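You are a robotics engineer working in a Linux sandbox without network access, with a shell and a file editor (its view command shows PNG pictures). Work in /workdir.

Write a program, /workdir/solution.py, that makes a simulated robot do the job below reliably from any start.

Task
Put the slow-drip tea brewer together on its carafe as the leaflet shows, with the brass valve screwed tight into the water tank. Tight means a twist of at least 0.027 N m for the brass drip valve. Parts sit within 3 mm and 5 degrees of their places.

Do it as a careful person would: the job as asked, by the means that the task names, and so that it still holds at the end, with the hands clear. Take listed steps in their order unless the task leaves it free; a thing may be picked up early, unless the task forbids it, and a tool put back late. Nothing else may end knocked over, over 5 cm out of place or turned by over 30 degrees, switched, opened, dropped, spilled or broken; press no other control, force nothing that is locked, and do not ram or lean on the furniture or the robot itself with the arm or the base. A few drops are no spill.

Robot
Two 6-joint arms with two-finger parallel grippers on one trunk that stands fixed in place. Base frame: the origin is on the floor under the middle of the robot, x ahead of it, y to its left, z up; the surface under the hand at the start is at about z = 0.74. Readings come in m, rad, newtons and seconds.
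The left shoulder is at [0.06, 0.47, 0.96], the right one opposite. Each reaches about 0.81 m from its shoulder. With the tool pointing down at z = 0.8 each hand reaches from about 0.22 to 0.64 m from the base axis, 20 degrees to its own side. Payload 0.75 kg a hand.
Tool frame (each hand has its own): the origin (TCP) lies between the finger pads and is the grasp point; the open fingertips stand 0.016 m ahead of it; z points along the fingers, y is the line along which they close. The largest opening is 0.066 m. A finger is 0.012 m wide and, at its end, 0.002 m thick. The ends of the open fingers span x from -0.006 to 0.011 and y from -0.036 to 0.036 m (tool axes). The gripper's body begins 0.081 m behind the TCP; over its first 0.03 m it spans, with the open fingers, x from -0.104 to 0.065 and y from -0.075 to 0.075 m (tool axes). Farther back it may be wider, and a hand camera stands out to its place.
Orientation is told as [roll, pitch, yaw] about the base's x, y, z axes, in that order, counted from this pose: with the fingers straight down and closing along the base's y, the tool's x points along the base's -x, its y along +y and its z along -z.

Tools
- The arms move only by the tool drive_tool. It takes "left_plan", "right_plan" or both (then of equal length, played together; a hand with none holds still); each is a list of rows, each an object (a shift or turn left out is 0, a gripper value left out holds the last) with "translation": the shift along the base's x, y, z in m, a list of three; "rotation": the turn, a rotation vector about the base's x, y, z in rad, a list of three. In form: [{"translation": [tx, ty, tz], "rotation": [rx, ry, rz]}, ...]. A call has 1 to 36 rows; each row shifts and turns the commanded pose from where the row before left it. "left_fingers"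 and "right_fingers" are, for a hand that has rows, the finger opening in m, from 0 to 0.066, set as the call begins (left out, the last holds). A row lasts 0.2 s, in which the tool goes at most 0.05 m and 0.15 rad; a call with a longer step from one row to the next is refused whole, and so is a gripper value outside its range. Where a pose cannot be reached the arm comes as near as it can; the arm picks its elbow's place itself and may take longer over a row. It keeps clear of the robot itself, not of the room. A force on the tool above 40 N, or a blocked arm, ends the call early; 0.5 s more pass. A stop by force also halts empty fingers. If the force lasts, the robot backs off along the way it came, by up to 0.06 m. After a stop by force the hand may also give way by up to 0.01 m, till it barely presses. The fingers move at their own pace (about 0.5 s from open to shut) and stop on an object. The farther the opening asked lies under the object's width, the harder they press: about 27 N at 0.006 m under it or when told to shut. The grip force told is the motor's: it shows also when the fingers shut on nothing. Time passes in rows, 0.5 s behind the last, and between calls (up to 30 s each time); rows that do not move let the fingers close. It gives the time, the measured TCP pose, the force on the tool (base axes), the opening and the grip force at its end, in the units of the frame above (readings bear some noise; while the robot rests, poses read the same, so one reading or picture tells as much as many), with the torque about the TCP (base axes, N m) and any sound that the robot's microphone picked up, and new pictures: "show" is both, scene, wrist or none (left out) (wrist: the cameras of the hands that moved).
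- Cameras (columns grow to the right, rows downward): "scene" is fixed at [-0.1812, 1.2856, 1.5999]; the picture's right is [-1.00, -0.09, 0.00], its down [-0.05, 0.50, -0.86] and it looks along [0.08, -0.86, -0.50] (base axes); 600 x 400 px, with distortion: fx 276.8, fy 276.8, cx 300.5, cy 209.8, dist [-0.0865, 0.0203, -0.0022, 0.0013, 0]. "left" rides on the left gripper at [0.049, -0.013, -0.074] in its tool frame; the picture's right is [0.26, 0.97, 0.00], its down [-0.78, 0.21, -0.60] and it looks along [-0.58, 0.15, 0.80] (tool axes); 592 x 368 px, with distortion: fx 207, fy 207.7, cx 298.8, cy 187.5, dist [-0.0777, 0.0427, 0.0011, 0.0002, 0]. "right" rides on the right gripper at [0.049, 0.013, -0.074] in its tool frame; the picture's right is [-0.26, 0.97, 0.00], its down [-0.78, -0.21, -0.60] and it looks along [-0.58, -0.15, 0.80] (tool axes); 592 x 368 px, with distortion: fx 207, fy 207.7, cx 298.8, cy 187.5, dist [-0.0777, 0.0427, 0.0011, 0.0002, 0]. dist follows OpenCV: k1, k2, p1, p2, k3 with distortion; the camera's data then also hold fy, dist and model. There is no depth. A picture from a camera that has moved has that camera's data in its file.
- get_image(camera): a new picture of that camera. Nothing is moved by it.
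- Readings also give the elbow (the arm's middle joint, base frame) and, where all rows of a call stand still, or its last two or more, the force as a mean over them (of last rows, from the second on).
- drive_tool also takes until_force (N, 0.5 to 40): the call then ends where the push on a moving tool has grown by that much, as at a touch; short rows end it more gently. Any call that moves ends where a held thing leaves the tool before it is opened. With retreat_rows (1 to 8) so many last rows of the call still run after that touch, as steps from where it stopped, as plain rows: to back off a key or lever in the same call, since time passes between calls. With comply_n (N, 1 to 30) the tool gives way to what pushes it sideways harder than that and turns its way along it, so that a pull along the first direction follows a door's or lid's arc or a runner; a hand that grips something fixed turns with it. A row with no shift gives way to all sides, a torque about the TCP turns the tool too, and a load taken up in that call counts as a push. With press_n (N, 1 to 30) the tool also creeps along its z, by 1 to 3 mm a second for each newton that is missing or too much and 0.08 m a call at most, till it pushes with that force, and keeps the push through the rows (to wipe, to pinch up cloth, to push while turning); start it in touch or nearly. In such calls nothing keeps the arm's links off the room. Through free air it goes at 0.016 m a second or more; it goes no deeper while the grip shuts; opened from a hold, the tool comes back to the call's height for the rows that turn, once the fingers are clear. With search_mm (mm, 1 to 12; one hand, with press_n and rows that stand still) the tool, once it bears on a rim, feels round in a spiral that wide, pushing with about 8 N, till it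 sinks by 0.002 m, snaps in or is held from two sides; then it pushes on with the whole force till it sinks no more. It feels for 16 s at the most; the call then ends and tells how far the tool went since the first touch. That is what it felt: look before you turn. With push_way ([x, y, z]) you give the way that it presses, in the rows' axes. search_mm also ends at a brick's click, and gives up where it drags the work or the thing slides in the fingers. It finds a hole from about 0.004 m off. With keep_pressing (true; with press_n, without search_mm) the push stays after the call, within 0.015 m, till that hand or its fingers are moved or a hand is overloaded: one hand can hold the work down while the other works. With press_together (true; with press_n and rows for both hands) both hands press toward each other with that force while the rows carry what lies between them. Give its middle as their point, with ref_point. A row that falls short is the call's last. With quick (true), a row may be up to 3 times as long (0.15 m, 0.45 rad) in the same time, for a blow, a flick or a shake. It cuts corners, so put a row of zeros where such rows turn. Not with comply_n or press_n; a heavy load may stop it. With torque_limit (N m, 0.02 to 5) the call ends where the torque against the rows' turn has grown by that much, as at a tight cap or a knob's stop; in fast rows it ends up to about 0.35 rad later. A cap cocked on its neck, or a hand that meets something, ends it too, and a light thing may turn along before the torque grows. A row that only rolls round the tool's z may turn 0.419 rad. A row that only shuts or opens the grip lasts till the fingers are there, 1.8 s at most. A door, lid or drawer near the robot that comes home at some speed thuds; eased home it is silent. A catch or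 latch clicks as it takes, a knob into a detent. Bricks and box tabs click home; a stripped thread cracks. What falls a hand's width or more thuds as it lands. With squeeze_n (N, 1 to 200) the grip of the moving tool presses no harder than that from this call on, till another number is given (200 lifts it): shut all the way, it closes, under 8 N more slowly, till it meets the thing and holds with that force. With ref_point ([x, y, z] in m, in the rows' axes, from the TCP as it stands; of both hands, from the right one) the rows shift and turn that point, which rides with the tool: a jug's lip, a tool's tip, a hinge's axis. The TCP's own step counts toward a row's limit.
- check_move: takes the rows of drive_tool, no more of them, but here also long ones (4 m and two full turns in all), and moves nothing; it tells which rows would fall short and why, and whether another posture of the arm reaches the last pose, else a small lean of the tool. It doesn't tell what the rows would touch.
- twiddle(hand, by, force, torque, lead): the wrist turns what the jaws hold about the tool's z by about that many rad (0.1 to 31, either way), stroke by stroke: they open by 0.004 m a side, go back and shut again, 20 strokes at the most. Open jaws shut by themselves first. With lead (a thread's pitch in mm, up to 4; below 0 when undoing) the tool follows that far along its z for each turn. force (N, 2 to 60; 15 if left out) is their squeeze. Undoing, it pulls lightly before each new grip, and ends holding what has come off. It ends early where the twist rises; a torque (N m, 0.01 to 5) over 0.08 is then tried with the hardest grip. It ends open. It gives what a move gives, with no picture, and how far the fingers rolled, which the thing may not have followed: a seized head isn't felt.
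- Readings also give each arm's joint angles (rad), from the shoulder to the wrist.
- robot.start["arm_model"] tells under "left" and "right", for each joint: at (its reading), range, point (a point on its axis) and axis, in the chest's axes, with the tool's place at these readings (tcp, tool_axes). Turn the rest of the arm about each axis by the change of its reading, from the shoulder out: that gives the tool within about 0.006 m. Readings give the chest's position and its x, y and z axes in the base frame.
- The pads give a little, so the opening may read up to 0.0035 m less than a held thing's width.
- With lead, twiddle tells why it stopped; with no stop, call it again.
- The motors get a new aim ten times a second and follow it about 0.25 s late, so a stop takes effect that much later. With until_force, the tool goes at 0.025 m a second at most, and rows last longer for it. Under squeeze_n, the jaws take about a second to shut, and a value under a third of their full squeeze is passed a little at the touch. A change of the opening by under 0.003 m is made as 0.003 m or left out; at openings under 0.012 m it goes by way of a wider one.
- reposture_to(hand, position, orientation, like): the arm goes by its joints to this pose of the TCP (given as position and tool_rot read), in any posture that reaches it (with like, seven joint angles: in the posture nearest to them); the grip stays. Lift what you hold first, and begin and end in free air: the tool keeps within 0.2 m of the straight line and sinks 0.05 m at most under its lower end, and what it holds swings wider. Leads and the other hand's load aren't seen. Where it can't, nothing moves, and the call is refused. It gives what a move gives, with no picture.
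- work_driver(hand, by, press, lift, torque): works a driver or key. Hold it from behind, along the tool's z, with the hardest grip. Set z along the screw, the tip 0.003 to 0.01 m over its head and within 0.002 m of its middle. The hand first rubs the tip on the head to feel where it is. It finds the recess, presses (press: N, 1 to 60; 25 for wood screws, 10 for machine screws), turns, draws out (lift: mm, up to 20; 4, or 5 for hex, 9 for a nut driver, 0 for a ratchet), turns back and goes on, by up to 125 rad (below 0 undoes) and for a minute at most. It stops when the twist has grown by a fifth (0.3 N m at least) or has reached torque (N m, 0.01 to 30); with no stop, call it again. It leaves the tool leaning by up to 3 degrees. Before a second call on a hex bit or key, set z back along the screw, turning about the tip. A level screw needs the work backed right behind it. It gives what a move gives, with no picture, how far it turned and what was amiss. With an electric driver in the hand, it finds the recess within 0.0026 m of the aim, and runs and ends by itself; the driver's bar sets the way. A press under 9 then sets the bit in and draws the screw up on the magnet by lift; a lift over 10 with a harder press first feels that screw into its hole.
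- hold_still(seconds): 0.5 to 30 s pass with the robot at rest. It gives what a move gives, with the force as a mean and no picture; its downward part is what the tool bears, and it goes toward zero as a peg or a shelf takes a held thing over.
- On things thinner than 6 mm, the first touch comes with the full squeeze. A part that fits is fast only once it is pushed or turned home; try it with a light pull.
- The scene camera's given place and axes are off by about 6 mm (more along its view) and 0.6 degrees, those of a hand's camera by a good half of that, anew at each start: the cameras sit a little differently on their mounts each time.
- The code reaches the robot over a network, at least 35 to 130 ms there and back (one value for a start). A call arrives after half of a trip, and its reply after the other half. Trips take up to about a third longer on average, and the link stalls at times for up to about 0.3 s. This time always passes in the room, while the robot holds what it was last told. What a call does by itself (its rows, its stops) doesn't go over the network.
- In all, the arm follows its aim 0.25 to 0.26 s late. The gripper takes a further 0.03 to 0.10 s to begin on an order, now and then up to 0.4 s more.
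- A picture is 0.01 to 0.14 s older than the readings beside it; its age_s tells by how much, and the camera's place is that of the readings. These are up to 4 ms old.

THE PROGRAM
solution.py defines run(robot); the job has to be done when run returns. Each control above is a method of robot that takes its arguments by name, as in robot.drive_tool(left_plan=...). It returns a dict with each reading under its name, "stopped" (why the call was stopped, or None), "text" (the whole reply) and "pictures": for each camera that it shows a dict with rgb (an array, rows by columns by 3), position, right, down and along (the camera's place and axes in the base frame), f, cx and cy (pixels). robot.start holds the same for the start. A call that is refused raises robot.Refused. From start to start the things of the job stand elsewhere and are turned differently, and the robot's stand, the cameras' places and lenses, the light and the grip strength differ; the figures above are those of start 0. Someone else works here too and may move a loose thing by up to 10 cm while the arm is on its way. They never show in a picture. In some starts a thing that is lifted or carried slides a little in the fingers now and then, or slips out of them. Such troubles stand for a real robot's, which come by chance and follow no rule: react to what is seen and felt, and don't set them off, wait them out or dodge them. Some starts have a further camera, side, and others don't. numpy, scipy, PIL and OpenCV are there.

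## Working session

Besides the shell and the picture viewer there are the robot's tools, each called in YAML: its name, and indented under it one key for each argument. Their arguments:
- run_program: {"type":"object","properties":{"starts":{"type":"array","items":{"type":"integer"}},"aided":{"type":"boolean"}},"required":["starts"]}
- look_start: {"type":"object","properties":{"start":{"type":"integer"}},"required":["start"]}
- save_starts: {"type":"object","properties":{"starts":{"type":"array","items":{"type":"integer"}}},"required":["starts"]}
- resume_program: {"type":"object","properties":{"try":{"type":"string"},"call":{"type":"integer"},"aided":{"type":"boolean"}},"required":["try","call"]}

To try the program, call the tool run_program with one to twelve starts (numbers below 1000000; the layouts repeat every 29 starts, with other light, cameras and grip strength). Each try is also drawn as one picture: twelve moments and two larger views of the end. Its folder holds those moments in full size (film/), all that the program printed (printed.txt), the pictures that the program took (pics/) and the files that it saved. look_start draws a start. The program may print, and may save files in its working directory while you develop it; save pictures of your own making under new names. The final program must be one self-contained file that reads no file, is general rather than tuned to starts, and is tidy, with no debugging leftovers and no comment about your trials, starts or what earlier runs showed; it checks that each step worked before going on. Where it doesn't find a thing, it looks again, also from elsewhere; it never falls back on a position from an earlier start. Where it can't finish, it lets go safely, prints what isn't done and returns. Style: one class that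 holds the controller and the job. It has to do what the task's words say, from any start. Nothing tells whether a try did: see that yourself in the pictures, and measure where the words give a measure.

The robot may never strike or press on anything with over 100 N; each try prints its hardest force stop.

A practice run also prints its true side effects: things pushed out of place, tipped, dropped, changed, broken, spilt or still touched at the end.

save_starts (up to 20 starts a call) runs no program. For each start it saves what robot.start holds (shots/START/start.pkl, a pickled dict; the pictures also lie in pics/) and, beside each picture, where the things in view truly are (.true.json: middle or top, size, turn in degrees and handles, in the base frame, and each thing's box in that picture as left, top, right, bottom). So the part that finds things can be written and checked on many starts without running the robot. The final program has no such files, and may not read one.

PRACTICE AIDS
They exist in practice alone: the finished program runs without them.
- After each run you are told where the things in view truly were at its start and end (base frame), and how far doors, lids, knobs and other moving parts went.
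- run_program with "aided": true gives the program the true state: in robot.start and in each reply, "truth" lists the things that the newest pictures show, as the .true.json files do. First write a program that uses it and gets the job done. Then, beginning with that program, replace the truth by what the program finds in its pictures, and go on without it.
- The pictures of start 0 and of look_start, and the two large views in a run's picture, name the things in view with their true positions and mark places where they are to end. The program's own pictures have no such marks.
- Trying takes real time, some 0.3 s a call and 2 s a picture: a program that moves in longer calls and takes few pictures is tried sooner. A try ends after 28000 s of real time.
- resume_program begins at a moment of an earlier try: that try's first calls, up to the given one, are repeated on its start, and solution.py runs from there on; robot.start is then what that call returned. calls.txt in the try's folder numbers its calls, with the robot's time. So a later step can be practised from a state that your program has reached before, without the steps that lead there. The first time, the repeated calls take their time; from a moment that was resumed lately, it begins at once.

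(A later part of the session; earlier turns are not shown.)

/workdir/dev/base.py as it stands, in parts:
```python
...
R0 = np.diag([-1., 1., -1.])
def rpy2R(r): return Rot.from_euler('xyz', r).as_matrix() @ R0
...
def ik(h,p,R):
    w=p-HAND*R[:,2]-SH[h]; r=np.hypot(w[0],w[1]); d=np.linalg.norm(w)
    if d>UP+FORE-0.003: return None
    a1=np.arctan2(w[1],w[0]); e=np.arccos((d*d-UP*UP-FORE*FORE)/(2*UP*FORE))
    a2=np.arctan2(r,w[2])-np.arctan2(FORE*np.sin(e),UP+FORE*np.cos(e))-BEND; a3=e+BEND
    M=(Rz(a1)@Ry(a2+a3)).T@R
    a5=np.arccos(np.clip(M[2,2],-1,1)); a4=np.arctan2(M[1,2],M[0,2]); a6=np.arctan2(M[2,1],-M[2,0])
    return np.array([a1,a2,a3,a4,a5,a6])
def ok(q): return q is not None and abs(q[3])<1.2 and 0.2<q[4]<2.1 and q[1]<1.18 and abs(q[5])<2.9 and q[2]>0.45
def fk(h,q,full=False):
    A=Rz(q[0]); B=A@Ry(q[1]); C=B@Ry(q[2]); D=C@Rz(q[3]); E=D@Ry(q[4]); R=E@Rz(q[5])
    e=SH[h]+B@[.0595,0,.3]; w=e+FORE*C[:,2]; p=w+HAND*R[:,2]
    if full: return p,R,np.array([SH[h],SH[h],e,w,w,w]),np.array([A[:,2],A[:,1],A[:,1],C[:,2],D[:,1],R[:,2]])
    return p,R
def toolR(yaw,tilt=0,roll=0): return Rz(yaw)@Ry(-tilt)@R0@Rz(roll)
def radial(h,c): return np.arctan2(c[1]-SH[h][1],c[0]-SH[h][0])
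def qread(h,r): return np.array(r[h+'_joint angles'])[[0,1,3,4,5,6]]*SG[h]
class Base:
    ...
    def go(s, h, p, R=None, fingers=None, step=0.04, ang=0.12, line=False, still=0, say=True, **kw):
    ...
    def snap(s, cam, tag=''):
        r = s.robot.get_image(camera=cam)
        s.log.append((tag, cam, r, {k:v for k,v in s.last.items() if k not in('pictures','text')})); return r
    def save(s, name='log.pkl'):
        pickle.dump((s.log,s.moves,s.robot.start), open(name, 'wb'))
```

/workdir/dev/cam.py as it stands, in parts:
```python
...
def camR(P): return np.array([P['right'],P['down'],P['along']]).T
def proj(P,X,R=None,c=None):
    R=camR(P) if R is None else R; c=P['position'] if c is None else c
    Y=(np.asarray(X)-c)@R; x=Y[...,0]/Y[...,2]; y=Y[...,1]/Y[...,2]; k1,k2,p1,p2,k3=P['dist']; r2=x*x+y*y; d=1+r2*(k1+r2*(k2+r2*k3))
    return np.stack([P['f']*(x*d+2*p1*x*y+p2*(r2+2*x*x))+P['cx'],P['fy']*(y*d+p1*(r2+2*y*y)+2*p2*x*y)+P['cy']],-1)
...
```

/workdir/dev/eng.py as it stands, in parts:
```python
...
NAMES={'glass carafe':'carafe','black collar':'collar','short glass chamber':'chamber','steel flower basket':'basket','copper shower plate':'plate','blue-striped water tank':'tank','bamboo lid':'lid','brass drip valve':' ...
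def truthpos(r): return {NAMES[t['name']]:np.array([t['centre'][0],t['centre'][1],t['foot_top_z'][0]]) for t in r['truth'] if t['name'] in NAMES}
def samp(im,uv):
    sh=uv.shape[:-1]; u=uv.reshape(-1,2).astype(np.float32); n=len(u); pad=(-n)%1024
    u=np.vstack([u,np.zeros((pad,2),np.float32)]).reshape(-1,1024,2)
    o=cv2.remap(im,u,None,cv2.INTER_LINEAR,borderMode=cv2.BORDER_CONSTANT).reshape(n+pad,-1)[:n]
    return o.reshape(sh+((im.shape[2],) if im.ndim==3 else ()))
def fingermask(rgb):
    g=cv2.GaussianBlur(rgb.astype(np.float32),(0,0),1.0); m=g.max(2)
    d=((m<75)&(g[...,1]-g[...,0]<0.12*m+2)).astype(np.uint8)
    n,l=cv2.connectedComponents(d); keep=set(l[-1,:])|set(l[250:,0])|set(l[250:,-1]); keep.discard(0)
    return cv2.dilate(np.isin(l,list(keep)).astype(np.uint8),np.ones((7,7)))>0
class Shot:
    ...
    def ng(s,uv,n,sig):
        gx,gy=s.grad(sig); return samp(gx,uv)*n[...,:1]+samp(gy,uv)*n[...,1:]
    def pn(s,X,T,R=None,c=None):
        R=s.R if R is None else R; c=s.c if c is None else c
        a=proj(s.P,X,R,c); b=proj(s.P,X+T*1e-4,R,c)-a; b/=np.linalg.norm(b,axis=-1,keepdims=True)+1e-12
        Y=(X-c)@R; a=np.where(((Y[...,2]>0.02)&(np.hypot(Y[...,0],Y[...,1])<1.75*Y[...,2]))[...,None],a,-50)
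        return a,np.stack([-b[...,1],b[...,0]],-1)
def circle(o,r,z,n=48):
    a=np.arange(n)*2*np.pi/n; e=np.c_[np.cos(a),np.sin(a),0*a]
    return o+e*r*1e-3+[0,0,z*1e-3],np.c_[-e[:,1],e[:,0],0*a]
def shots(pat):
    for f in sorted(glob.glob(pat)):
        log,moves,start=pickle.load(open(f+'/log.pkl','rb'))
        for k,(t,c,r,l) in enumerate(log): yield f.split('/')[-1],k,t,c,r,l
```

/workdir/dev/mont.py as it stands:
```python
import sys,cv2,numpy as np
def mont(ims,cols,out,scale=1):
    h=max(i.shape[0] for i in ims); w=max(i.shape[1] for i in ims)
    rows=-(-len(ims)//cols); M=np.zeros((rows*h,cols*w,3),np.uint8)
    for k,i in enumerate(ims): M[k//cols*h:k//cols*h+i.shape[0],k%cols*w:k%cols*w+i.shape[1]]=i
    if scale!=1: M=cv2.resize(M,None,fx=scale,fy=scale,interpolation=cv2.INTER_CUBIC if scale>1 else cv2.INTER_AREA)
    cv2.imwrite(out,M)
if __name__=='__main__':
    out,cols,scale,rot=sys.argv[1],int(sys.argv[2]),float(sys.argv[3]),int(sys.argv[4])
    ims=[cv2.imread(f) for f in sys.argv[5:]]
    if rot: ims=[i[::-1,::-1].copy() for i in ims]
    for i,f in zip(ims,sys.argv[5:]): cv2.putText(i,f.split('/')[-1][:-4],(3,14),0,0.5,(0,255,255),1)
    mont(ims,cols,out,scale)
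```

```bash
cd /workdir/dev; cat > an3.py <<'E'
from eng import *
C={'collar':[(29,26,0),(17,24.5,0)],'lid':[(29,19,0),(10,19,0)],'plate':[(28,21,0),(22,20,0)],'basket':[(28,46,0),(23,45,0)],'tank':[(26.7,70,1),(28,51.5,2)],'chamber':[(26.7,58,1)],'carafe':[(25.5,88,1)]}
out=[]
for run,k,t,c,r,l in shots(sys.argv[1]):
    S=Shot(r['pictures'][c]); T=truthpos(r)
    for name,o in T.items():
        if name not in C: continue
        top=o+[0,0,C[name][0][1]*1e-3]; ray=top-S.c; d=np.linalg.norm(ray); ray/=d
        if d>0.42 or ray[2]>-0.3: continue
        X=[];D=[];K=[]
        for rr,z,kind in C[name]:
            x,dd=circle(o,rr,z,32); X.append(x);D.append(dd);K+=[kind]*32
        X,D,K=np.vstack(X),np.vstack(D),np.array(K)
        e1=np.cross(ray,S.R[:,1]); e1/=np.linalg.norm(e1); B=np.array([e1,np.cross(ray,e1),ray])*d
        def val(uv,n,sig):
            if K[0]==0:
                g=S.ng(uv,n,sig); tt=S.ng(uv,n[...,::-1]*[1,-1],sig)
                return np.tanh(np.linalg.norm(g,axis=-1)*sig/0.08)-np.tanh(np.linalg.norm(tt,axis=-1)*sig/0.08)
            dd=max(sig,1.0,207*0.0013/d)
            rg=(S.ng(uv-n*dd,n,sig)-S.ng(uv+n*dd,n,sig))[...,0]*.5
            return np.tanh(np.where(K==1,rg,-rg)*sig/0.04)
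        x=np.array([0,0,0.]); 
        uv0,n0=S.pn(X,D)
        if samp(S.free,uv0).mean()<0.4: continue
        for sig,lat,nl,rad,nr in [(1.5,0.1,29,0.06,3),(1.0,0.01,7,0.06,7),(0.8,0.003,7,0.02,7),(0.8,0.001,5,0.005,5)]:
            Y=X+x@B; uv0,n0=S.pn(Y,D); Jm=np.stack([(proj(S.P,Y+b*1e-4)-proj(S.P,Y))/1e-4 for b in B],-1)
            g=np.stack(np.meshgrid(np.linspace(-lat,lat,nl),np.linspace(-lat,lat,nl),np.linspace(-rad,rad,nr)),-1).reshape(-1,3)
            uv=uv0+(g@Jm.reshape(-1,3).T).reshape(len(g),-1,2); sc=val(uv,n0[None],sig).mean(1); x=x+g[sc.argmax()]
        uv0,_=S.pn(X+x@B,D)
        out.append(dict(run=run,k=k,hand=c,name=name,top=top,y=(top+x@B-S.c)@S.R,score=sc.max(),free=samp(S.free,uv0).mean(),R=S.R,c=S.c,q=qread(c,l),F=np.r_[l[c+'_ft_force'],l[c+'_moment']]))
pickle.dump(out,open(sys.argv[2],'wb'))
E
cat > an4.py <<'E'
from eng import *
np.set_printoptions(suppress=True,precision=1,linewidth=170)
obs=pickle.load(open('obs0.pkl','rb'))
obs=[o for o in obs if o['score']>0.45 and o['free']>0.9]
print(len(obs))
def grav(h,q):
    p,R,P,A=fk(h,q,True); com=[(P[2]+P[1])/2,(P[2]+P[3])/2,P[3]+0.09*R[:,2]-0.015*R[:,0]]; m=[0.8,0.75,0.9]; first=[1,2,5]
    return np.array([sum(A[j]@np.cross(c-P[j],[0,0,-9.81*mm]) for c,mm,f in zip(com,m,first) if j<=f) for j in range(6)])
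def model(o,x):
    h=o['hand']; q=o['q']; p,R=fk(h,q); dq=x[:6]+x[12:18]*o['g']
    p2,R2=fk(h,q+dq); Rc=R.T@o['R']; tc=R.T@(o['c']-p)
    return R2@Rot.from_rotvec(x[6:9]).as_matrix()@Rc,p2+R2@(tc+x[9:12])
if __name__=='__main__':
  res_all={}
  for st in('start0','start3','start9','start21'):
    for h in('left','right'):
        O=[o for o in obs if o['run'].endswith(st) and o['hand']==h]
        for o in O: o['g']=grav(h,o['q'])
        sd=np.r_[[.03]*6,[.006]*3,[.004]*3,[1e-6,.01,.01,.03,.03,.03]]
        def f(x):
            r=[]
            for o in O:
                R,c=model(o,x*sd); y=(o['top']-c)@R; d=np.linalg.norm(y); dm=np.linalg.norm(o['y'])
                r.append(np.r_[np.cross(y/d,o['y']/dm)*d/np.hypot(0.0005,0.002*d),(dm/d-1)/0.04])
            return np.r_[np.ravel(r),x]
        s=least_squares(f,np.zeros(18),loss='soft_l1'); s=least_squares(f,s.x,loss='cauchy',f_scale=2); x=s.x*sd
        r=np.linalg.norm(s.fun[:-18].reshape(-1,4)[:,:3],axis=1)
        print(st,h,len(O),'med,80,90',np.percentile(r,[50,80,90]),'off',x[:6]*1e3,'rot',x[6:9]*1e3,'t',x[9:12]*1e3,'flex',x[13:]*1e3)
        res_all[st,h]=x
  pickle.dump(res_all,open('cal0.pkl','wb'))
E
time python3 an3.py '/workdir/runs/00[89]_*' obs0.pkl; time python3 an4.py
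```

```text
255
start0 left 35 med,80,90 [ 2.3  8.8 22.2] off [ 16.1   9.6 -20.4 -44.5  34.7 -27.1] rot [ 6.3  3.7 -1.5] t [-0.   2.7 -3.6] flex [-0.1  1.6 -8.2 -6.6 -5.4]
start0 right 31 med,80,90 [1.1 2.  2.5] off [-18.2   2.2  -3.4  35.8  27.   -7.7] rot [-3.7 -0.  -0.1] t [ 1.2 -0.7 -2.5] flex [ -0.2  -0.5  -1.6   4.1 -11.3]
start3 left 28 med,80,90 [1.1 2.1 5.7] off [-25.1  -8.7   6.3  66.2 -13.   28.1] rot [-7.7 -4.9  1.3] t [-2.  -3.8 -2.3] flex [  0.9   0.  -10.9   0.4   5.6]
start3 right 30 med,80,90 [ 0.7  1.5 16.2] off [  9.5   5.7  16.7 -26.8   2.    2.9] rot [ -4.5 -11.1   0.4] t [-1.1 -2.9 -2.6] flex [ 0.  -5.5  9.8 -6.3 -3.9]
start9 left 59 med,80,90 [1.5 2.4 3.1] off [ 14.9 -17.7  17.4 -51.   -8.   13. ] rot [-2.7  4.2  0.8] t [ 2.1 -1.8 -3.9] flex [ 1.3 -3.2 -0.6 -1.4  7.3]
start9 right 50 med,80,90 [ 0.9  1.6 21.4] off [ -8.2 -11.5  21.2  31.6 -20.3  22.4] rot [-10.6  -6.5   1. ] t [ 3.2 -0.5 -2.6] flex [  0.6  -2.3  -0.4  -0.5 -16.2]
start21 left 9 med,80,90 [0.4 1.4 3.9] off [ 13.1  10.2 -22.2  -2.7  41.1  46. ] rot [8.3 3.1 1.3] t [-10.9   0.   -4.2] flex [ 1.8 -1.5  7.4 10.1  0.8]
start21 right 13 med,80,90 [ 0.6  1.4 12.4] off [  7.4   3.9  -8.5 -25.6  27.4  58.5] rot [2.8 3.1 0.9] t [ 1.1  4.7 -4.9] flex [ 1.  -5.  -6.2 -0.1 -0.6]
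real	0m13.616s
user	0m23.357s
sys	0m0.992s

real	0m11.172s
user	0m11.080s
sys	0m0.049s
```

```bash
cd /workdir; cat > dev/e7.py <<'E'
def run(robot):
    b = Base(robot)
    b.cmd={h:(b.cmd[h][0],R0) for h in b.cmd}
    b.go('right',[0.3,-0.55,1.08],toolR(0),say=False)
    h='left'; c=np.array([0.40,0.16,0.98]); q0=ik(h,c,toolR(radial(h,c),0.0))
    b.go(h,*fk(h,q0),say=False)
    for j in range(6):
        st=0.012 if j in(1,2,3,4,5) else 0.006
        seq=[1,2,3,4,3,2,1,0,-1,-2,-3,-4,-3,-2,-1,0,1,2,3,4,0]
        for i,k in enumerate(seq):
            q=q0.copy(); q[j]+=k*st
            b.go(h,*fk(h,q),say=False,line=True)
            if i>=3 and i<20 and i%2==1: b.snap(h,(j,k,len(b.moves)-1))
    for k in range(6): b.go(h,*b.cmd[h],say=False,line=True,still=4)
    b.save()
E
cat dev/base.py dev/e7.py > solution.py
```

```text
(no output)
```

run_program:
  starts: [0,9]

```text
start 0: the program ran to its end; ended at 121 s after 188 calls; force stops 0; side effects: none; picture: runs/010_start0/film.png
truly, at the start (base frame, m): glass carafe middle [0.555, 0.169, 0.784], turned -106.0 degrees; black collar middle [0.411, 0.217, 0.753], turned -151.0 degrees; short glass chamber middle [0.583, 0.038, 0.769], turned 36.0 degrees; steel flower basket middle [0.52, 0.415, 0.763], turned -77.0 degrees; copper shower plate middle [0.292, -0.128, 0.75], turned -135.0 degrees; blue-striped water tank middle [0.343, -0.025, 0.775], turned 90.0 degrees; bamboo lid middle [0.289, 0.131, 0.749], turned -120.0 degrees; brass drip valve middle [0.314, 0.324, 0.803], turned -59.0 degrees; bamboo valve holder middle [0.314, 0.324, 0.751], turned -59.0 degrees
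truly, at the end (base frame, m): glass carafe middle [0.555, 0.169, 0.784], turned -106.0 degrees; black collar middle [0.411, 0.217, 0.753], turned -151.0 degrees; short glass chamber middle [0.583, 0.038, 0.769], turned 36.0 degrees; steel flower basket middle [0.52, 0.415, 0.763], turned -77.0 degrees; copper shower plate middle [0.292, -0.128, 0.75], turned -135.0 degrees; blue-striped water tank middle [0.343, -0.025, 0.775], turned 90.0 degrees; bamboo lid middle [0.289, 0.131, 0.749], turned -120.0 degrees; brass drip valve middle [0.314, 0.324, 0.803], turned -59.0 degrees; bamboo valve holder middle [0.314, 0.324, 0.751], turned -59.0 degrees; leaflet middle [0.75, 0.159, 0.873], turned -88.0 degrees

start 9: the program ran to its end; ended at 124 s after 188 calls; force stops 0; side effects: none; picture: runs/010_start9/film.png
truly, at the start (base frame, m): glass carafe middle [0.319, -0.106, 0.784], turned -101.0 degrees; black collar middle [0.48, 0.226, 0.753], turned -6.0 degrees; short glass chamber middle [0.504, -0.258, 0.769], turned -136.0 degrees; steel flower basket middle [0.366, 0.106, 0.763], turned -76.0 degrees; copper shower plate middle [0.521, 0.08, 0.75], turned -96.0 degrees; blue-striped water tank middle [0.453, -0.028, 0.775], turned -6.0 degrees; bamboo lid middle [0.63, 0.115, 0.749], turned -166.0 degrees; brass drip valve middle [0.524, 0.311, 0.803], turned -122.0 degrees; bamboo valve holder middle [0.524, 0.311, 0.751], turned -122.0 degrees
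truly, at the end (base frame, m): glass carafe middle [0.319, -0.106, 0.784], turned -101.0 degrees; black collar middle [0.48, 0.226, 0.753], turned -6.0 degrees; short glass chamber middle [0.504, -0.258, 0.769], turned -136.0 degrees; steel flower basket middle [0.366, 0.106, 0.763], turned -76.0 degrees; copper shower plate middle [0.521, 0.08, 0.75], turned -96.0 degrees; blue-striped water tank middle [0.453, -0.028, 0.775], turned -6.0 degrees; bamboo lid middle [0.63, 0.115, 0.749], turned -166.0 degrees; brass drip valve middle [0.524, 0.311, 0.803], turned -122.0 degrees; bamboo valve holder middle [0.524, 0.311, 0.751], turned -122.0 degrees; leaflet middle [0.825, 0.185, 0.873], turned -87.0 degrees
```

```bash
cd /workdir/dev; cat > an5.py <<'E'
from eng import *
np.set_printoptions(suppress=True,precision=1,linewidth=200)
for f in sorted(glob.glob('/workdir/runs/010_*')):
    log,moves,start=pickle.load(open(f+'/log.pkl','rb')); h='left'
    M=moves[1:]; qc=np.array([ik(h,m[1],m[2]) for m in M]); q=np.array([ik(h,np.array(m[3][h+'_position']),rpy2R(m[3][h+'_tool_rot'])) for m in M]); F=np.array([m[3][h+'_ft_force']+m[3][h+'_moment'] for m in M])
    print(f)
    for j in range(6):
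        sl=slice(1+21*j,1+21*j+21)
        print('j',j+1,'q-q0',((q[sl,j]-qc[0,j])*1e3).round(0).astype(int),' others rng',np.ptp(q[sl],axis=0)*1e3)
        if j in(1,2) and f.endswith('0'): print('   Fr',(F[sl,0]*.74-F[sl,1]*.67).round(0).astype(int),'\n   Fz',F[sl,2].round(0).astype(int))
    print((q[-7:]-qc[-7:])[:,:5].T*1e3,[m[3]['time'] for m in M[-7:]])
    for j in range(6):
        L=[(t,r['pictures'][h]) for t,c,r,l in log if t[0]==j]
        g0=cv2.cvtColor(L[0][1]['rgb'],cv2.COLOR_RGB2GRAY); P0=L[0][1]
        m=((~fingermask(P0['rgb']))&(cv2.blur(g0,(9,9))>170)).astype(np.uint8); m=cv2.erode(m,np.ones((15,15)))
        pts=cv2.goodFeaturesToTrack(g0,80,0.05,6,mask=m)
        K=np.array([[P0['f'],0,P0['cx']],[0,P0['fy'],P0['cy']],[0,0,1]]); rays=np.c_[cv2.undistortPoints(pts,K,P0['dist'])[:,0],np.ones(len(pts))]@camR(P0).T
        lx=0.75 if f.endswith('0') else 0.77
        nrm=np.array([.866,0,-.5]); X=P0['position']+rays*((np.array([lx,0.1,.873])-P0['position'])@nrm/(rays@nrm))[:,None]
        o=[]
        for t,P in L:
            pr=proj(P,X).astype(np.float32)[:,None]
            p1,stt,_=cv2.calcOpticalFlowPyrLK(g0,cv2.cvtColor(P['rgb'],cv2.COLOR_RGB2GRAY),pts,pr.copy(),flags=cv2.OPTFLOW_USE_INITIAL_FLOW,winSize=(13,13),maxLevel=1)
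            o.append(np.median((p1-pr)[stt[:,0]>0,0],0))
        print('j',j+1,'flow res px u',np.array(o)[:,0],'v',np.array(o)[:,1])
E
python3 an5.py
```

```text
/workdir/runs/010_start0
j 1 q-q0 [  7  13  23  26  21  17  10   6   0  -7 -13 -19 -19 -12  -6   2   6  10  14  25   3]  others rng [44.8  9.5 12.9  6.   7.6  8.9]
j 2 q-q0 [  4  21  32  42  43  41  42  33  20  10  -3 -13 -12 -12 -13  -5   3  14  31  40  35]  others rng [ 1.8 56.2  6.4  2.   8.5  2.4]
   Fr [ -7 -13 -11  -5   8  -4   6  14  18  12  14   8   0   0  -5 -13  -2  -1 -12  -7  13] 
   Fz [ 0 -2 -2  3  4 -3 -3  1  2 -2  1 -4 -5  0  0 -3  4  5 -1  0 -2]
j 3 q-q0 [  7  24  32  40  41  32  17   2 -12 -27 -32 -43 -39 -30 -17  -7   3  21  35  46   9]  others rng [ 1.8  8.  88.8  3.9 10.2  2.1]
   Fr [16 15 13 13  9 -3 -3 -2 -4 -1  0 -3 15 14 11  8 15 15 15 15 -3] 
   Fz [ 0  0 -1  0 -1 -6 -6 -4 -6 -3 -4 -6  3  3  0 -1  2  2  2  2 -7]
j 4 q-q0 [  0  17  22  36  32  23  12  -2 -12 -26 -37 -47 -45 -33 -21  -9   4  17  23  36  -5]  others rng [ 2.3  5.8  7.1 83.   6.5  5.1]
j 5 q-q0 [ 14  31  47  50  50  45  25  20   7 -12 -21 -33 -33 -21  -5  14  12  29  49  49  23]  others rng [ 1.7  3.9  7.8  4.2 83.3  2.2]
j 6 q-q0 [ 10  26  39  58  47  34  17  14  -1 -16 -20 -39 -34 -22 -11   3  16  30  34  49   8]  others rng [ 3.   3.8  7.2  5.7 14.2 96.9]
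[[  3.4   2.4   2.8   3.2   3.    2.9   2.9]
 [ 11.8  11.9  10.9  12.7  12.9  13.1  13. ]
 [ -6.   -7.2  -6.3  -9.1  -9.7 -10.4 -10.6]
 [ -9.9  -7.9  -8.9  -8.9  -8.9  -8.9  -8.9]
 [ 17.3  18.3  16.5  17.5  17.9  18.4  18.7]] [111.5, 113.1, 114.7, 116.3, 117.9, 119.5, 121.1]
j 1 flow res px u [-0.  -0.4 -0.   0.1  0.1  0.3 -0.2  0.1  0.1] v [-0.   0.3  0.6  0.8  1.3  0.9  1.1  0.4  0.1]
j 2 flow res px u [ 0.  -0.1  0.2  0.5  0.8  0.9  0.7  0.4 -0.2] v [ 0.   0.2  0.4  0.3  0.4  0.3 -0.  -0.   0.1]
j 3 flow res px u [ 0.   0.6  1.   1.7  2.2  1.7  1.   0.5 -0.2] v [ 0.   0.7  0.1  0.1  0.5 -0.4 -0.3  0.1  0. ]
j 4 flow res px u [-0.  -0.2 -0.3 -0.1  0.2  0.   0.1 -0.4 -0.3] v [-0.  -0.4 -0.4 -0.1  0.4 -0.   0.2 -0.1 -0.3]
j 5 flow res px u [ 0.   0.1  0.   0.2  0.3  0.1  0.2  0.3 -0. ] v [0.  0.3 0.2 0.3 0.4 0.4 0.1 0.2 0.1]
j 6 flow res px u [ 0.   0.3  0.4 -0.1  0.4  0.1  0.1 -0.2 -0.4] v [ 0.  -0.1 -0.  -0.3 -0.2 -0.5 -0.3 -0.1  0.4]
/workdir/runs/010_start9
j 1 q-q0 [ 10  15  21  25  26  18  16   9   3  -6 -11 -17 -17 -10  -5  -2   8  10  17  21  13]  others rng [43.   6.3  3.4  6.   8.5  5.5]
j 2 q-q0 [24 23 30 40 46 46 45 38 23 11  0 -9 -9 -9 -9 -2  6 23 33 43 43]  others rng [ 6.2 55.6  5.2  3.  10.5  6.6]
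j 3 q-q0 [-18   3  15  26  26  23   1  -8 -25 -36 -60 -61 -60 -51 -41 -22 -17   0  11  25 -10]  others rng [ 1.8 14.7 87.7  3.9 14.1  2.1]
j 4 q-q0 [ -2  14  21  34  28  16   8  -7 -14 -33 -39 -56 -47 -37 -26 -12  -3   9  21  34  -5]  others rng [ 1.1  4.9 10.7 89.8  8.2  6.7]
j 5 q-q0 [ 39  48  58  69  69  56  46  39  25  16   3 -17 -15  -6   8  24  38  40  62  71  33]  others rng [ 0.9  3.9  6.2  3.2 87.5  2.7]
j 6 q-q0 [ 16  25  39  54  47  35  22  16   0 -15 -24 -39 -34 -20 -17   2  19  24  38  52  12]  others rng [ 1.4  4.3  7.   4.1 11.  92.6]
[[  5.5   5.5   5.5   5.5   5.2   5.    5. ]
 [ 11.7  12.3  12.3  12.2  12.2  12.4  10.9]
 [-13.9 -15.2 -15.5 -15.7 -16.  -16.6 -14.7]
 [ -9.8  -9.8  -9.8  -9.8  -9.8  -9.8  -9.9]
 [ 24.3  26.   26.3  26.6  26.9  27.4  24.9]] [114.0, 115.6, 117.2, 118.8, 120.4, 122.0, 123.6]
j 1 flow res px u [ 0.  -0.5 -0.7 -0.7 -0.6 -0.5 -0.6 -0.2 -0.2] v [-0.  -0.5 -0.2 -0.2  0.   0.1  0.  -0.3 -0.5]
j 2 flow res px u [-0.   0.   0.4  1.3  1.5  1.3  1.   0.6  0.2] v [0.  1.5 2.  1.9 2.2 1.6 2.1 1.4 1.5]
j 3 flow res px u [-0.   0.   1.7  1.3  1.7  1.1  2.   0.7  0.4] v [-0.   0.1  0.4  1.5  0.9  0.8  0.1  0.3  0.1]
j 4 flow res px u [-0.   0.  -0.3 -0.6 -0.6 -0.3 -0.2  0.4  0.5] v [ 0.   0.2  0.1 -0.1 -0.2  0.  -0.   0.5  0.5]
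j 5 flow res px u [ 0.  -0.  -0.1 -0.3 -0.4 -0.3 -0.1 -0.1  0.3] v [-0.   0.9  0.9  1.7  0.8  0.9  0.9  0.9  0.8]
j 6 flow res px u [-0.   0.8  1.1  0.   0.3 -0.3 -0.7  0.   0.3] v [ 0.  -0.   1.3  0.1  0.1  0.  -0.  -0.1  0.1]
```

```bash
cd /workdir/dev; cat > an6.py <<'E'
from eng import *
np.set_printoptions(suppress=True,precision=1,linewidth=200)
f='/workdir/runs/010_start0'
log,moves,start=pickle.load(open(f+'/log.pkl','rb')); h='left'
M=moves[1:]; qc=np.array([ik(h,m[1],m[2]) for m in M]); q=np.array([ik(h,np.array(m[3][h+'_position']),rpy2R(m[3][h+'_tool_rot'])) for m in M]); qj=np.array([qread(h,m[3]) for m in M])
print('pose-vs-joint sd mrad',(q-qj).std(0)*1e3,(q-qj).mean(0)*1e3)
P=np.array([m[3][h+'_position'] for m in M]); Pc=np.array([m[1] for m in M]); Pj=np.array([fk(h,x)[0] for x in qj])
print('pos',(P-Pj).std(0)*1e3)
for i in list(range(0,22))+list(range(106,127)): print(i,((qj[i]-qc[i])*1e3).round(0),((P[i]-Pc[i])*1e3).round(1),M[i][3]['time'])
A=[]
for t,c,r,l in log:
    p=r['pictures'][h]; pp,RR=np.array(l[h+'_position']),rpy2R(l[h+'_tool_rot']); p2,R2=fk(h,qread(h,l))
    A.append(np.r_[RR.T@(p['position']-pp),Rot.from_matrix(RR.T@camR(p)).as_rotvec(),R2.T@(p['position']-p2)])
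A=np.array(A); print(A.mean(0)*1e3,A.std(0)*1e3)
E
python3 an6.py
```

```text
pose-vs-joint sd mrad [0.7 0.8 1.2 0.6 1.2 0.9] [ 0.4 -0.1  0.1 -0.  -0.7 -0.7]
pos [0.3 0.3 0.3]
0 [ 6. -9.  7. -5. 19. -2.] [-3.2  5.   2.2] 5.4
1 [ 0. -7.  7. -5. 12.  7.] [-3.6  2.5  1.8] 6.2
2 [ 1. -4.  0. -5. 14.  7.] [-2.6  1.5  1.6] 7.0
3 [ 5. -4.  0. -9. 14.  7.] [-1.6  2.1  1.6] 7.8
4 [ 1. -4.  0. -9. 16.  7.] [-2.6  1.3  1.3] 8.5
5 [ 4. -2. -2. -3. 14.  0.] [-1.4  2.2  1.5] 9.4
6 [ 4. -2. -2. -7. 10.  3.] [-0.6  2.   1.6] 10.2
7 [ 3. -2. -2. -7. 10.  3.] [-1.   1.7  1.4] 11.2
8 [ 6. -2. -2. -7. 12.  3.] [-0.4  2.5  1.3] 12.0
9 [ 5. -2. -2. -7. 12.  3.] [-0.2  2.2  1.4] 12.9
10 [ 4. -2. -4. -7. 14.  3.] [-0.9  2.1  1.6] 13.7
11 [ 5. -0. -4. -7. 14.  3.] [-0.7  2.1  1.5] 14.5
12 [ 4. -0. -4. -7. 14.  3.] [-0.8  2.   1.5] 15.3
13 [ 0. -0. -4. -7. 14.  5.] [-2.7  0.1  1.4] 16.2
14 [-1. -0. -4. -7. 14.  5.] [-2.5  0.3  1.2] 17.0
15 [-2. -0. -4. -7. 17.  5.] [-2.8  0.4  1.3] 17.9
16 [ 1. -0. -4. -9. 14.  5.] [-2.1  0.5  1.3] 18.7
17 [ 0. -0. -4. -9. 14.  5.] [-2.7 -0.1  1.3] 19.6
18 [-3. -0. -4. -9. 14.  5.] [-3.2 -0.7  1.2] 20.3
19 [-3. -0. -4. -3. 14.  5.] [-3.  -0.8  1. ] 21.2
20 [-1. -0. -4. -7. 12.  5.] [-2.1  0.4  1. ] 22.0
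21 [ 2. -0. -5. -7. 16.  2.] [-1.5  1.3  1.1] 22.9
106 [ 2. 14. -4. -7. 19.  0.] [-2.2  1.9 -5.2] 94.5
107 [ 2. 14.  0. -7.  9.  4.] [-0.9  1.2 -6.2] 95.3
108 [ 2. 14.  0. -7. 10.  2.] [-1.4  1.7 -6.1] 96.1
109 [ 4. 14.  0. -9. 12. 10.] [-1.2  1.5 -5.9] 96.9
110 [ 4. 14.  0. -5. 12. 11.] [-1.   1.7 -5.8] 97.9
111 [  4.  12.   0. -10.  10.  13.] [-1.3  1.1 -5.7] 98.7
112 [ 4. 12.  0. -5. 10.  5.] [-0.9  1.6 -5.7] 99.8
113 [ 4. 12.  0. -9. 10. 16.] [-1.3  1.1 -5.6] 100.5
114 [ 4. 12.  0. -9. 12. 12.] [-1.4  1.3 -5.5] 101.4
115 [ 4. 12.  0. -5. 12.  8.] [-1.   1.7 -5.4] 102.2
116 [ 4. 12.  0. -9. 12. 17.] [-1.3  1.2 -5.4] 103.1
117 [ 4. 12. -2. -9. 12. 10.] [-1.1  1.4 -5.3] 103.9
118 [ 4. 12. -2. -9. 14.  3.] [-1.3  1.6 -5.2] 104.7
119 [ 4. 12. -2. -9.  7.  1.] [-0.5  0.9 -5.1] 105.5
120 [ 4. 12. -2. -9. 10.  3.] [-1.   1.2 -5.1] 106.4
121 [ 4. 12. -2. -9. 12.  2.] [-1.1  1.3 -5. ] 107.2
122 [ 4. 12. -2. -9. 14.  4.] [-1.4  1.5 -4.9] 108.1
123 [  4.  12.  -2. -10.  14.   7.] [-1.8  1.4 -4.8] 108.9
124 [ 1. 12. -2. -5. 14. -1.] [-1.9  1.2 -4.7] 109.9
125 [  2.  12.  -4. -10.  14.   3.] [-1.8  1.2 -4.6] 110.7
126 [ 2. 12. -5. -9. 17.  9.] [-1.6  0.9 -3.6] 111.5
[  48.7  -11.8  -73.2 -544.9 -418.  1263.3   48.6  -11.6  -73.1] [0.2 0.2 0.2 0.9 0.7 0.7 0.2 0.3 0.3]
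```

```bash
cd /workdir/dev; cat > an7.py <<'E'
from eng import *
import an4
from mont import mont
cal=pickle.load(open('cal0.pkl','rb'))
want=[('009_start0',5),('009_start9',14),('009_start9',11),('009_start21',11),('009_start21',8),('009_start9',29),('009_start21',2),('009_start0',17)]
ims=[]
for run,k,t,c,r,l in shots('/workdir/runs/009_*'):
    if (run,k) not in want: continue
    P=r['pictures'][c]; o=dict(hand=c,q=qread(c,l),R=camR(P),c=P['position']); o['g']=an4.grav(c,o['q'])
    R,cc=an4.model(o,cal[run[4:],c]); name=NAMES[t[:-3]]; O=truthpos(r)[name]
    u=(O-cc)*[1,1,0]; d=np.linalg.norm(u); u/=d; e=np.cross(u,[0,0,1])
    s=4 if name in('carafe','valve') else 5.5; W=440; H=520
    xs=(np.arange(W)-W/2)/s; zs=(H-50-np.arange(H))/s
    X=O+xs[None,:,None]*1e-3*e+zs[:,None,None]*1e-3*np.array([0,0,1])
    uv=proj(P,X,R,cc).astype(np.float32); im=cv2.remap(P['rgb'],uv[...,0],uv[...,1],cv2.INTER_CUBIC)[...,::-1].copy()
    if name=='collar': im=(255*(im/255.)**0.6).astype(np.uint8)
    for z in range(0,120,10):
        for x in range(-50,51,10): cv2.circle(im,(int(W/2+x*s),int(H-50-z*s)),1,(0,0,255),-1)
        cv2.putText(im,str(z),(2,int(H-50-z*s)),0,0.4,(0,255,255),1)
    cv2.putText(im,'%s d=%.0f h=%.0f'%(name,d*1e3,(cc[2]-O[2])*1e3),(40,16),0,0.5,(0,0,255),1); ims.append(im)
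mont(ims,4,'/workdir/pics/a.png')
E
python3 an7.py
```

```text
255
```

View /workdir/pics/a.png

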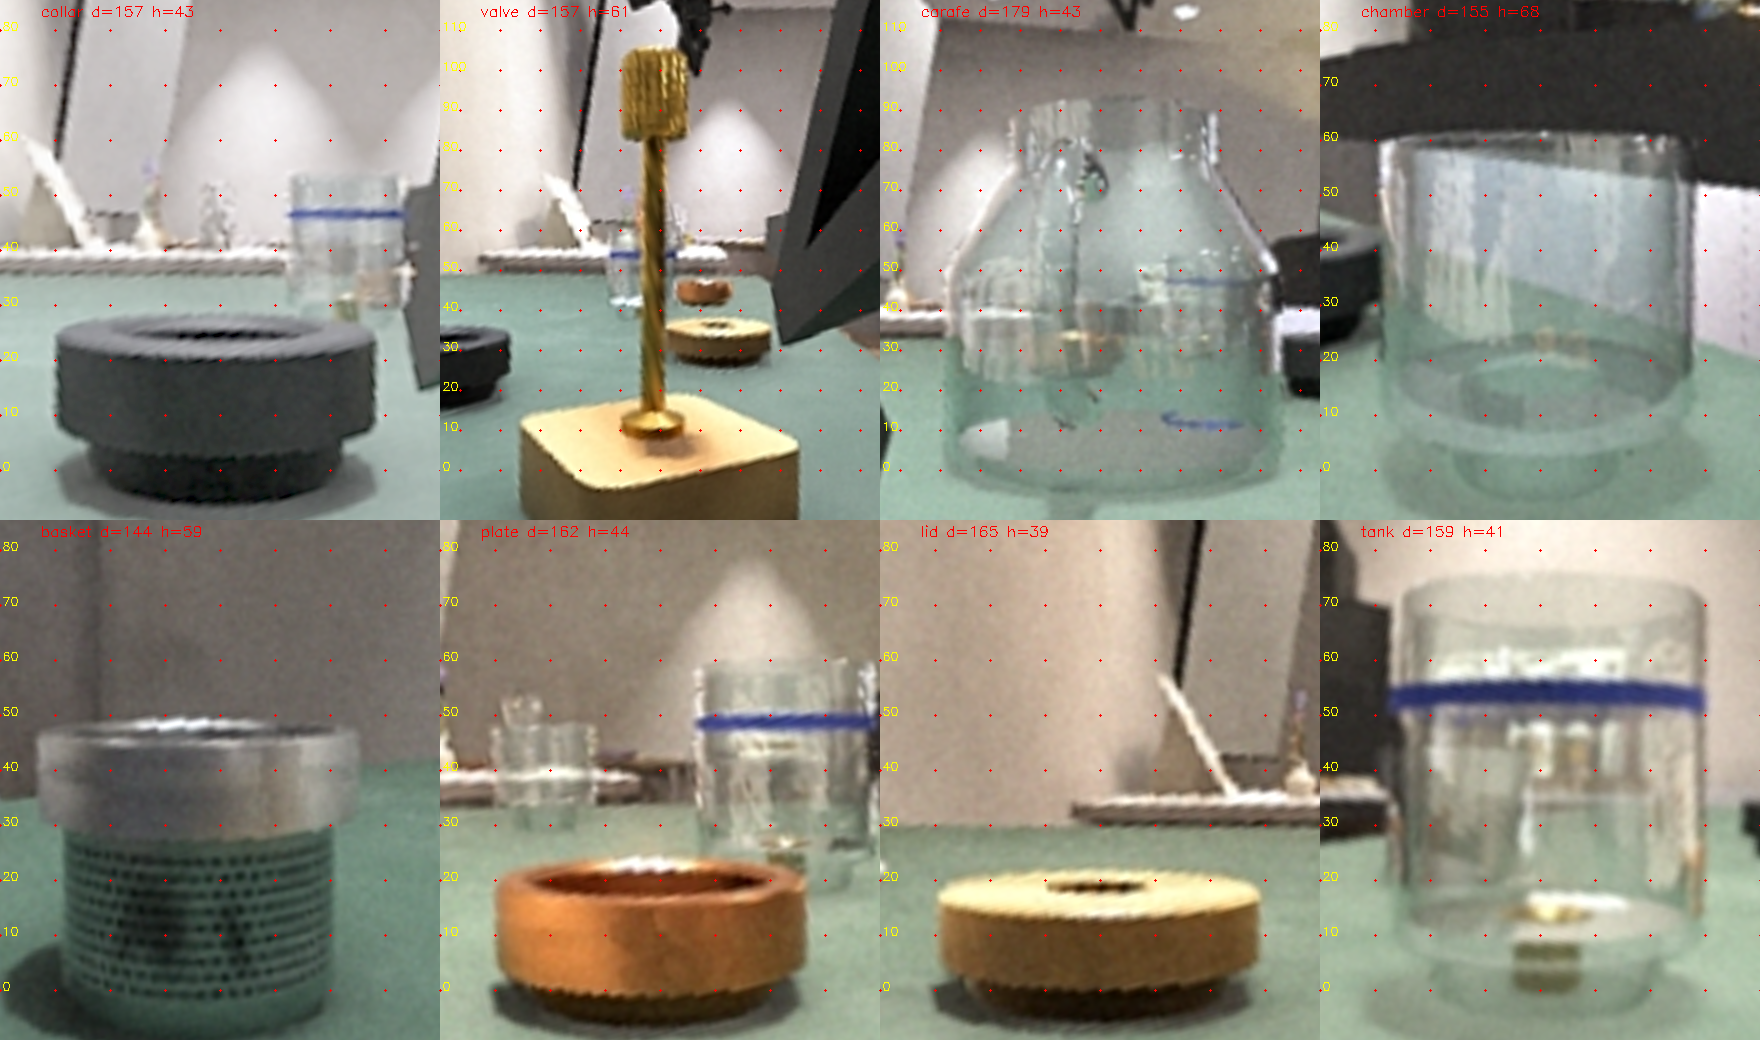

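```bash
cd /workdir; cat > dev/e8.py <<'E'
def run(robot):
    b = Base(robot)
    b.cmd={h:(b.cmd[h][0],R0) for h in b.cmd}
    park={'left':[0.3,0.55,1.08],'right':[0.3,-0.55,1.08]}
    b.go('right',park['right'],toolR(0),say=False)
    for h in ('left','right'):
        sg=1 if h=='left' else -1
        V=[(0.32,0.12,1.0,-0.25),(0.33,-0.02,0.97,0.15),(0.48,0.10,0.97,0.15),(0.52,0.28,0.99,-0.1),(0.52,0.44,0.99,-0.15),(0.33,0.44,1.0,-0.3),(0.33,0.28,1.0,-0.3)]
        for k,(x,y,z,t) in enumerate(V):
            p=np.array([x,y*sg,z]); R=toolR(radial(h,p),t)
            assert ok(ik(h,p,R)),k
            b.go(h,p,R,say=False,still=1); b.snap(h,'survey')
            if k==4:
                for g in(0.05,0.03,0.012,0.066):
                    b.go(h,p,R,say=False,still=3,fingers=g); b.snap(h,'gap')
        b.go(h,park[h],toolR(0),say=False)
    b.save()
E
cat dev/base.py dev/e8.py > solution.py
```

```text
(no output)
```

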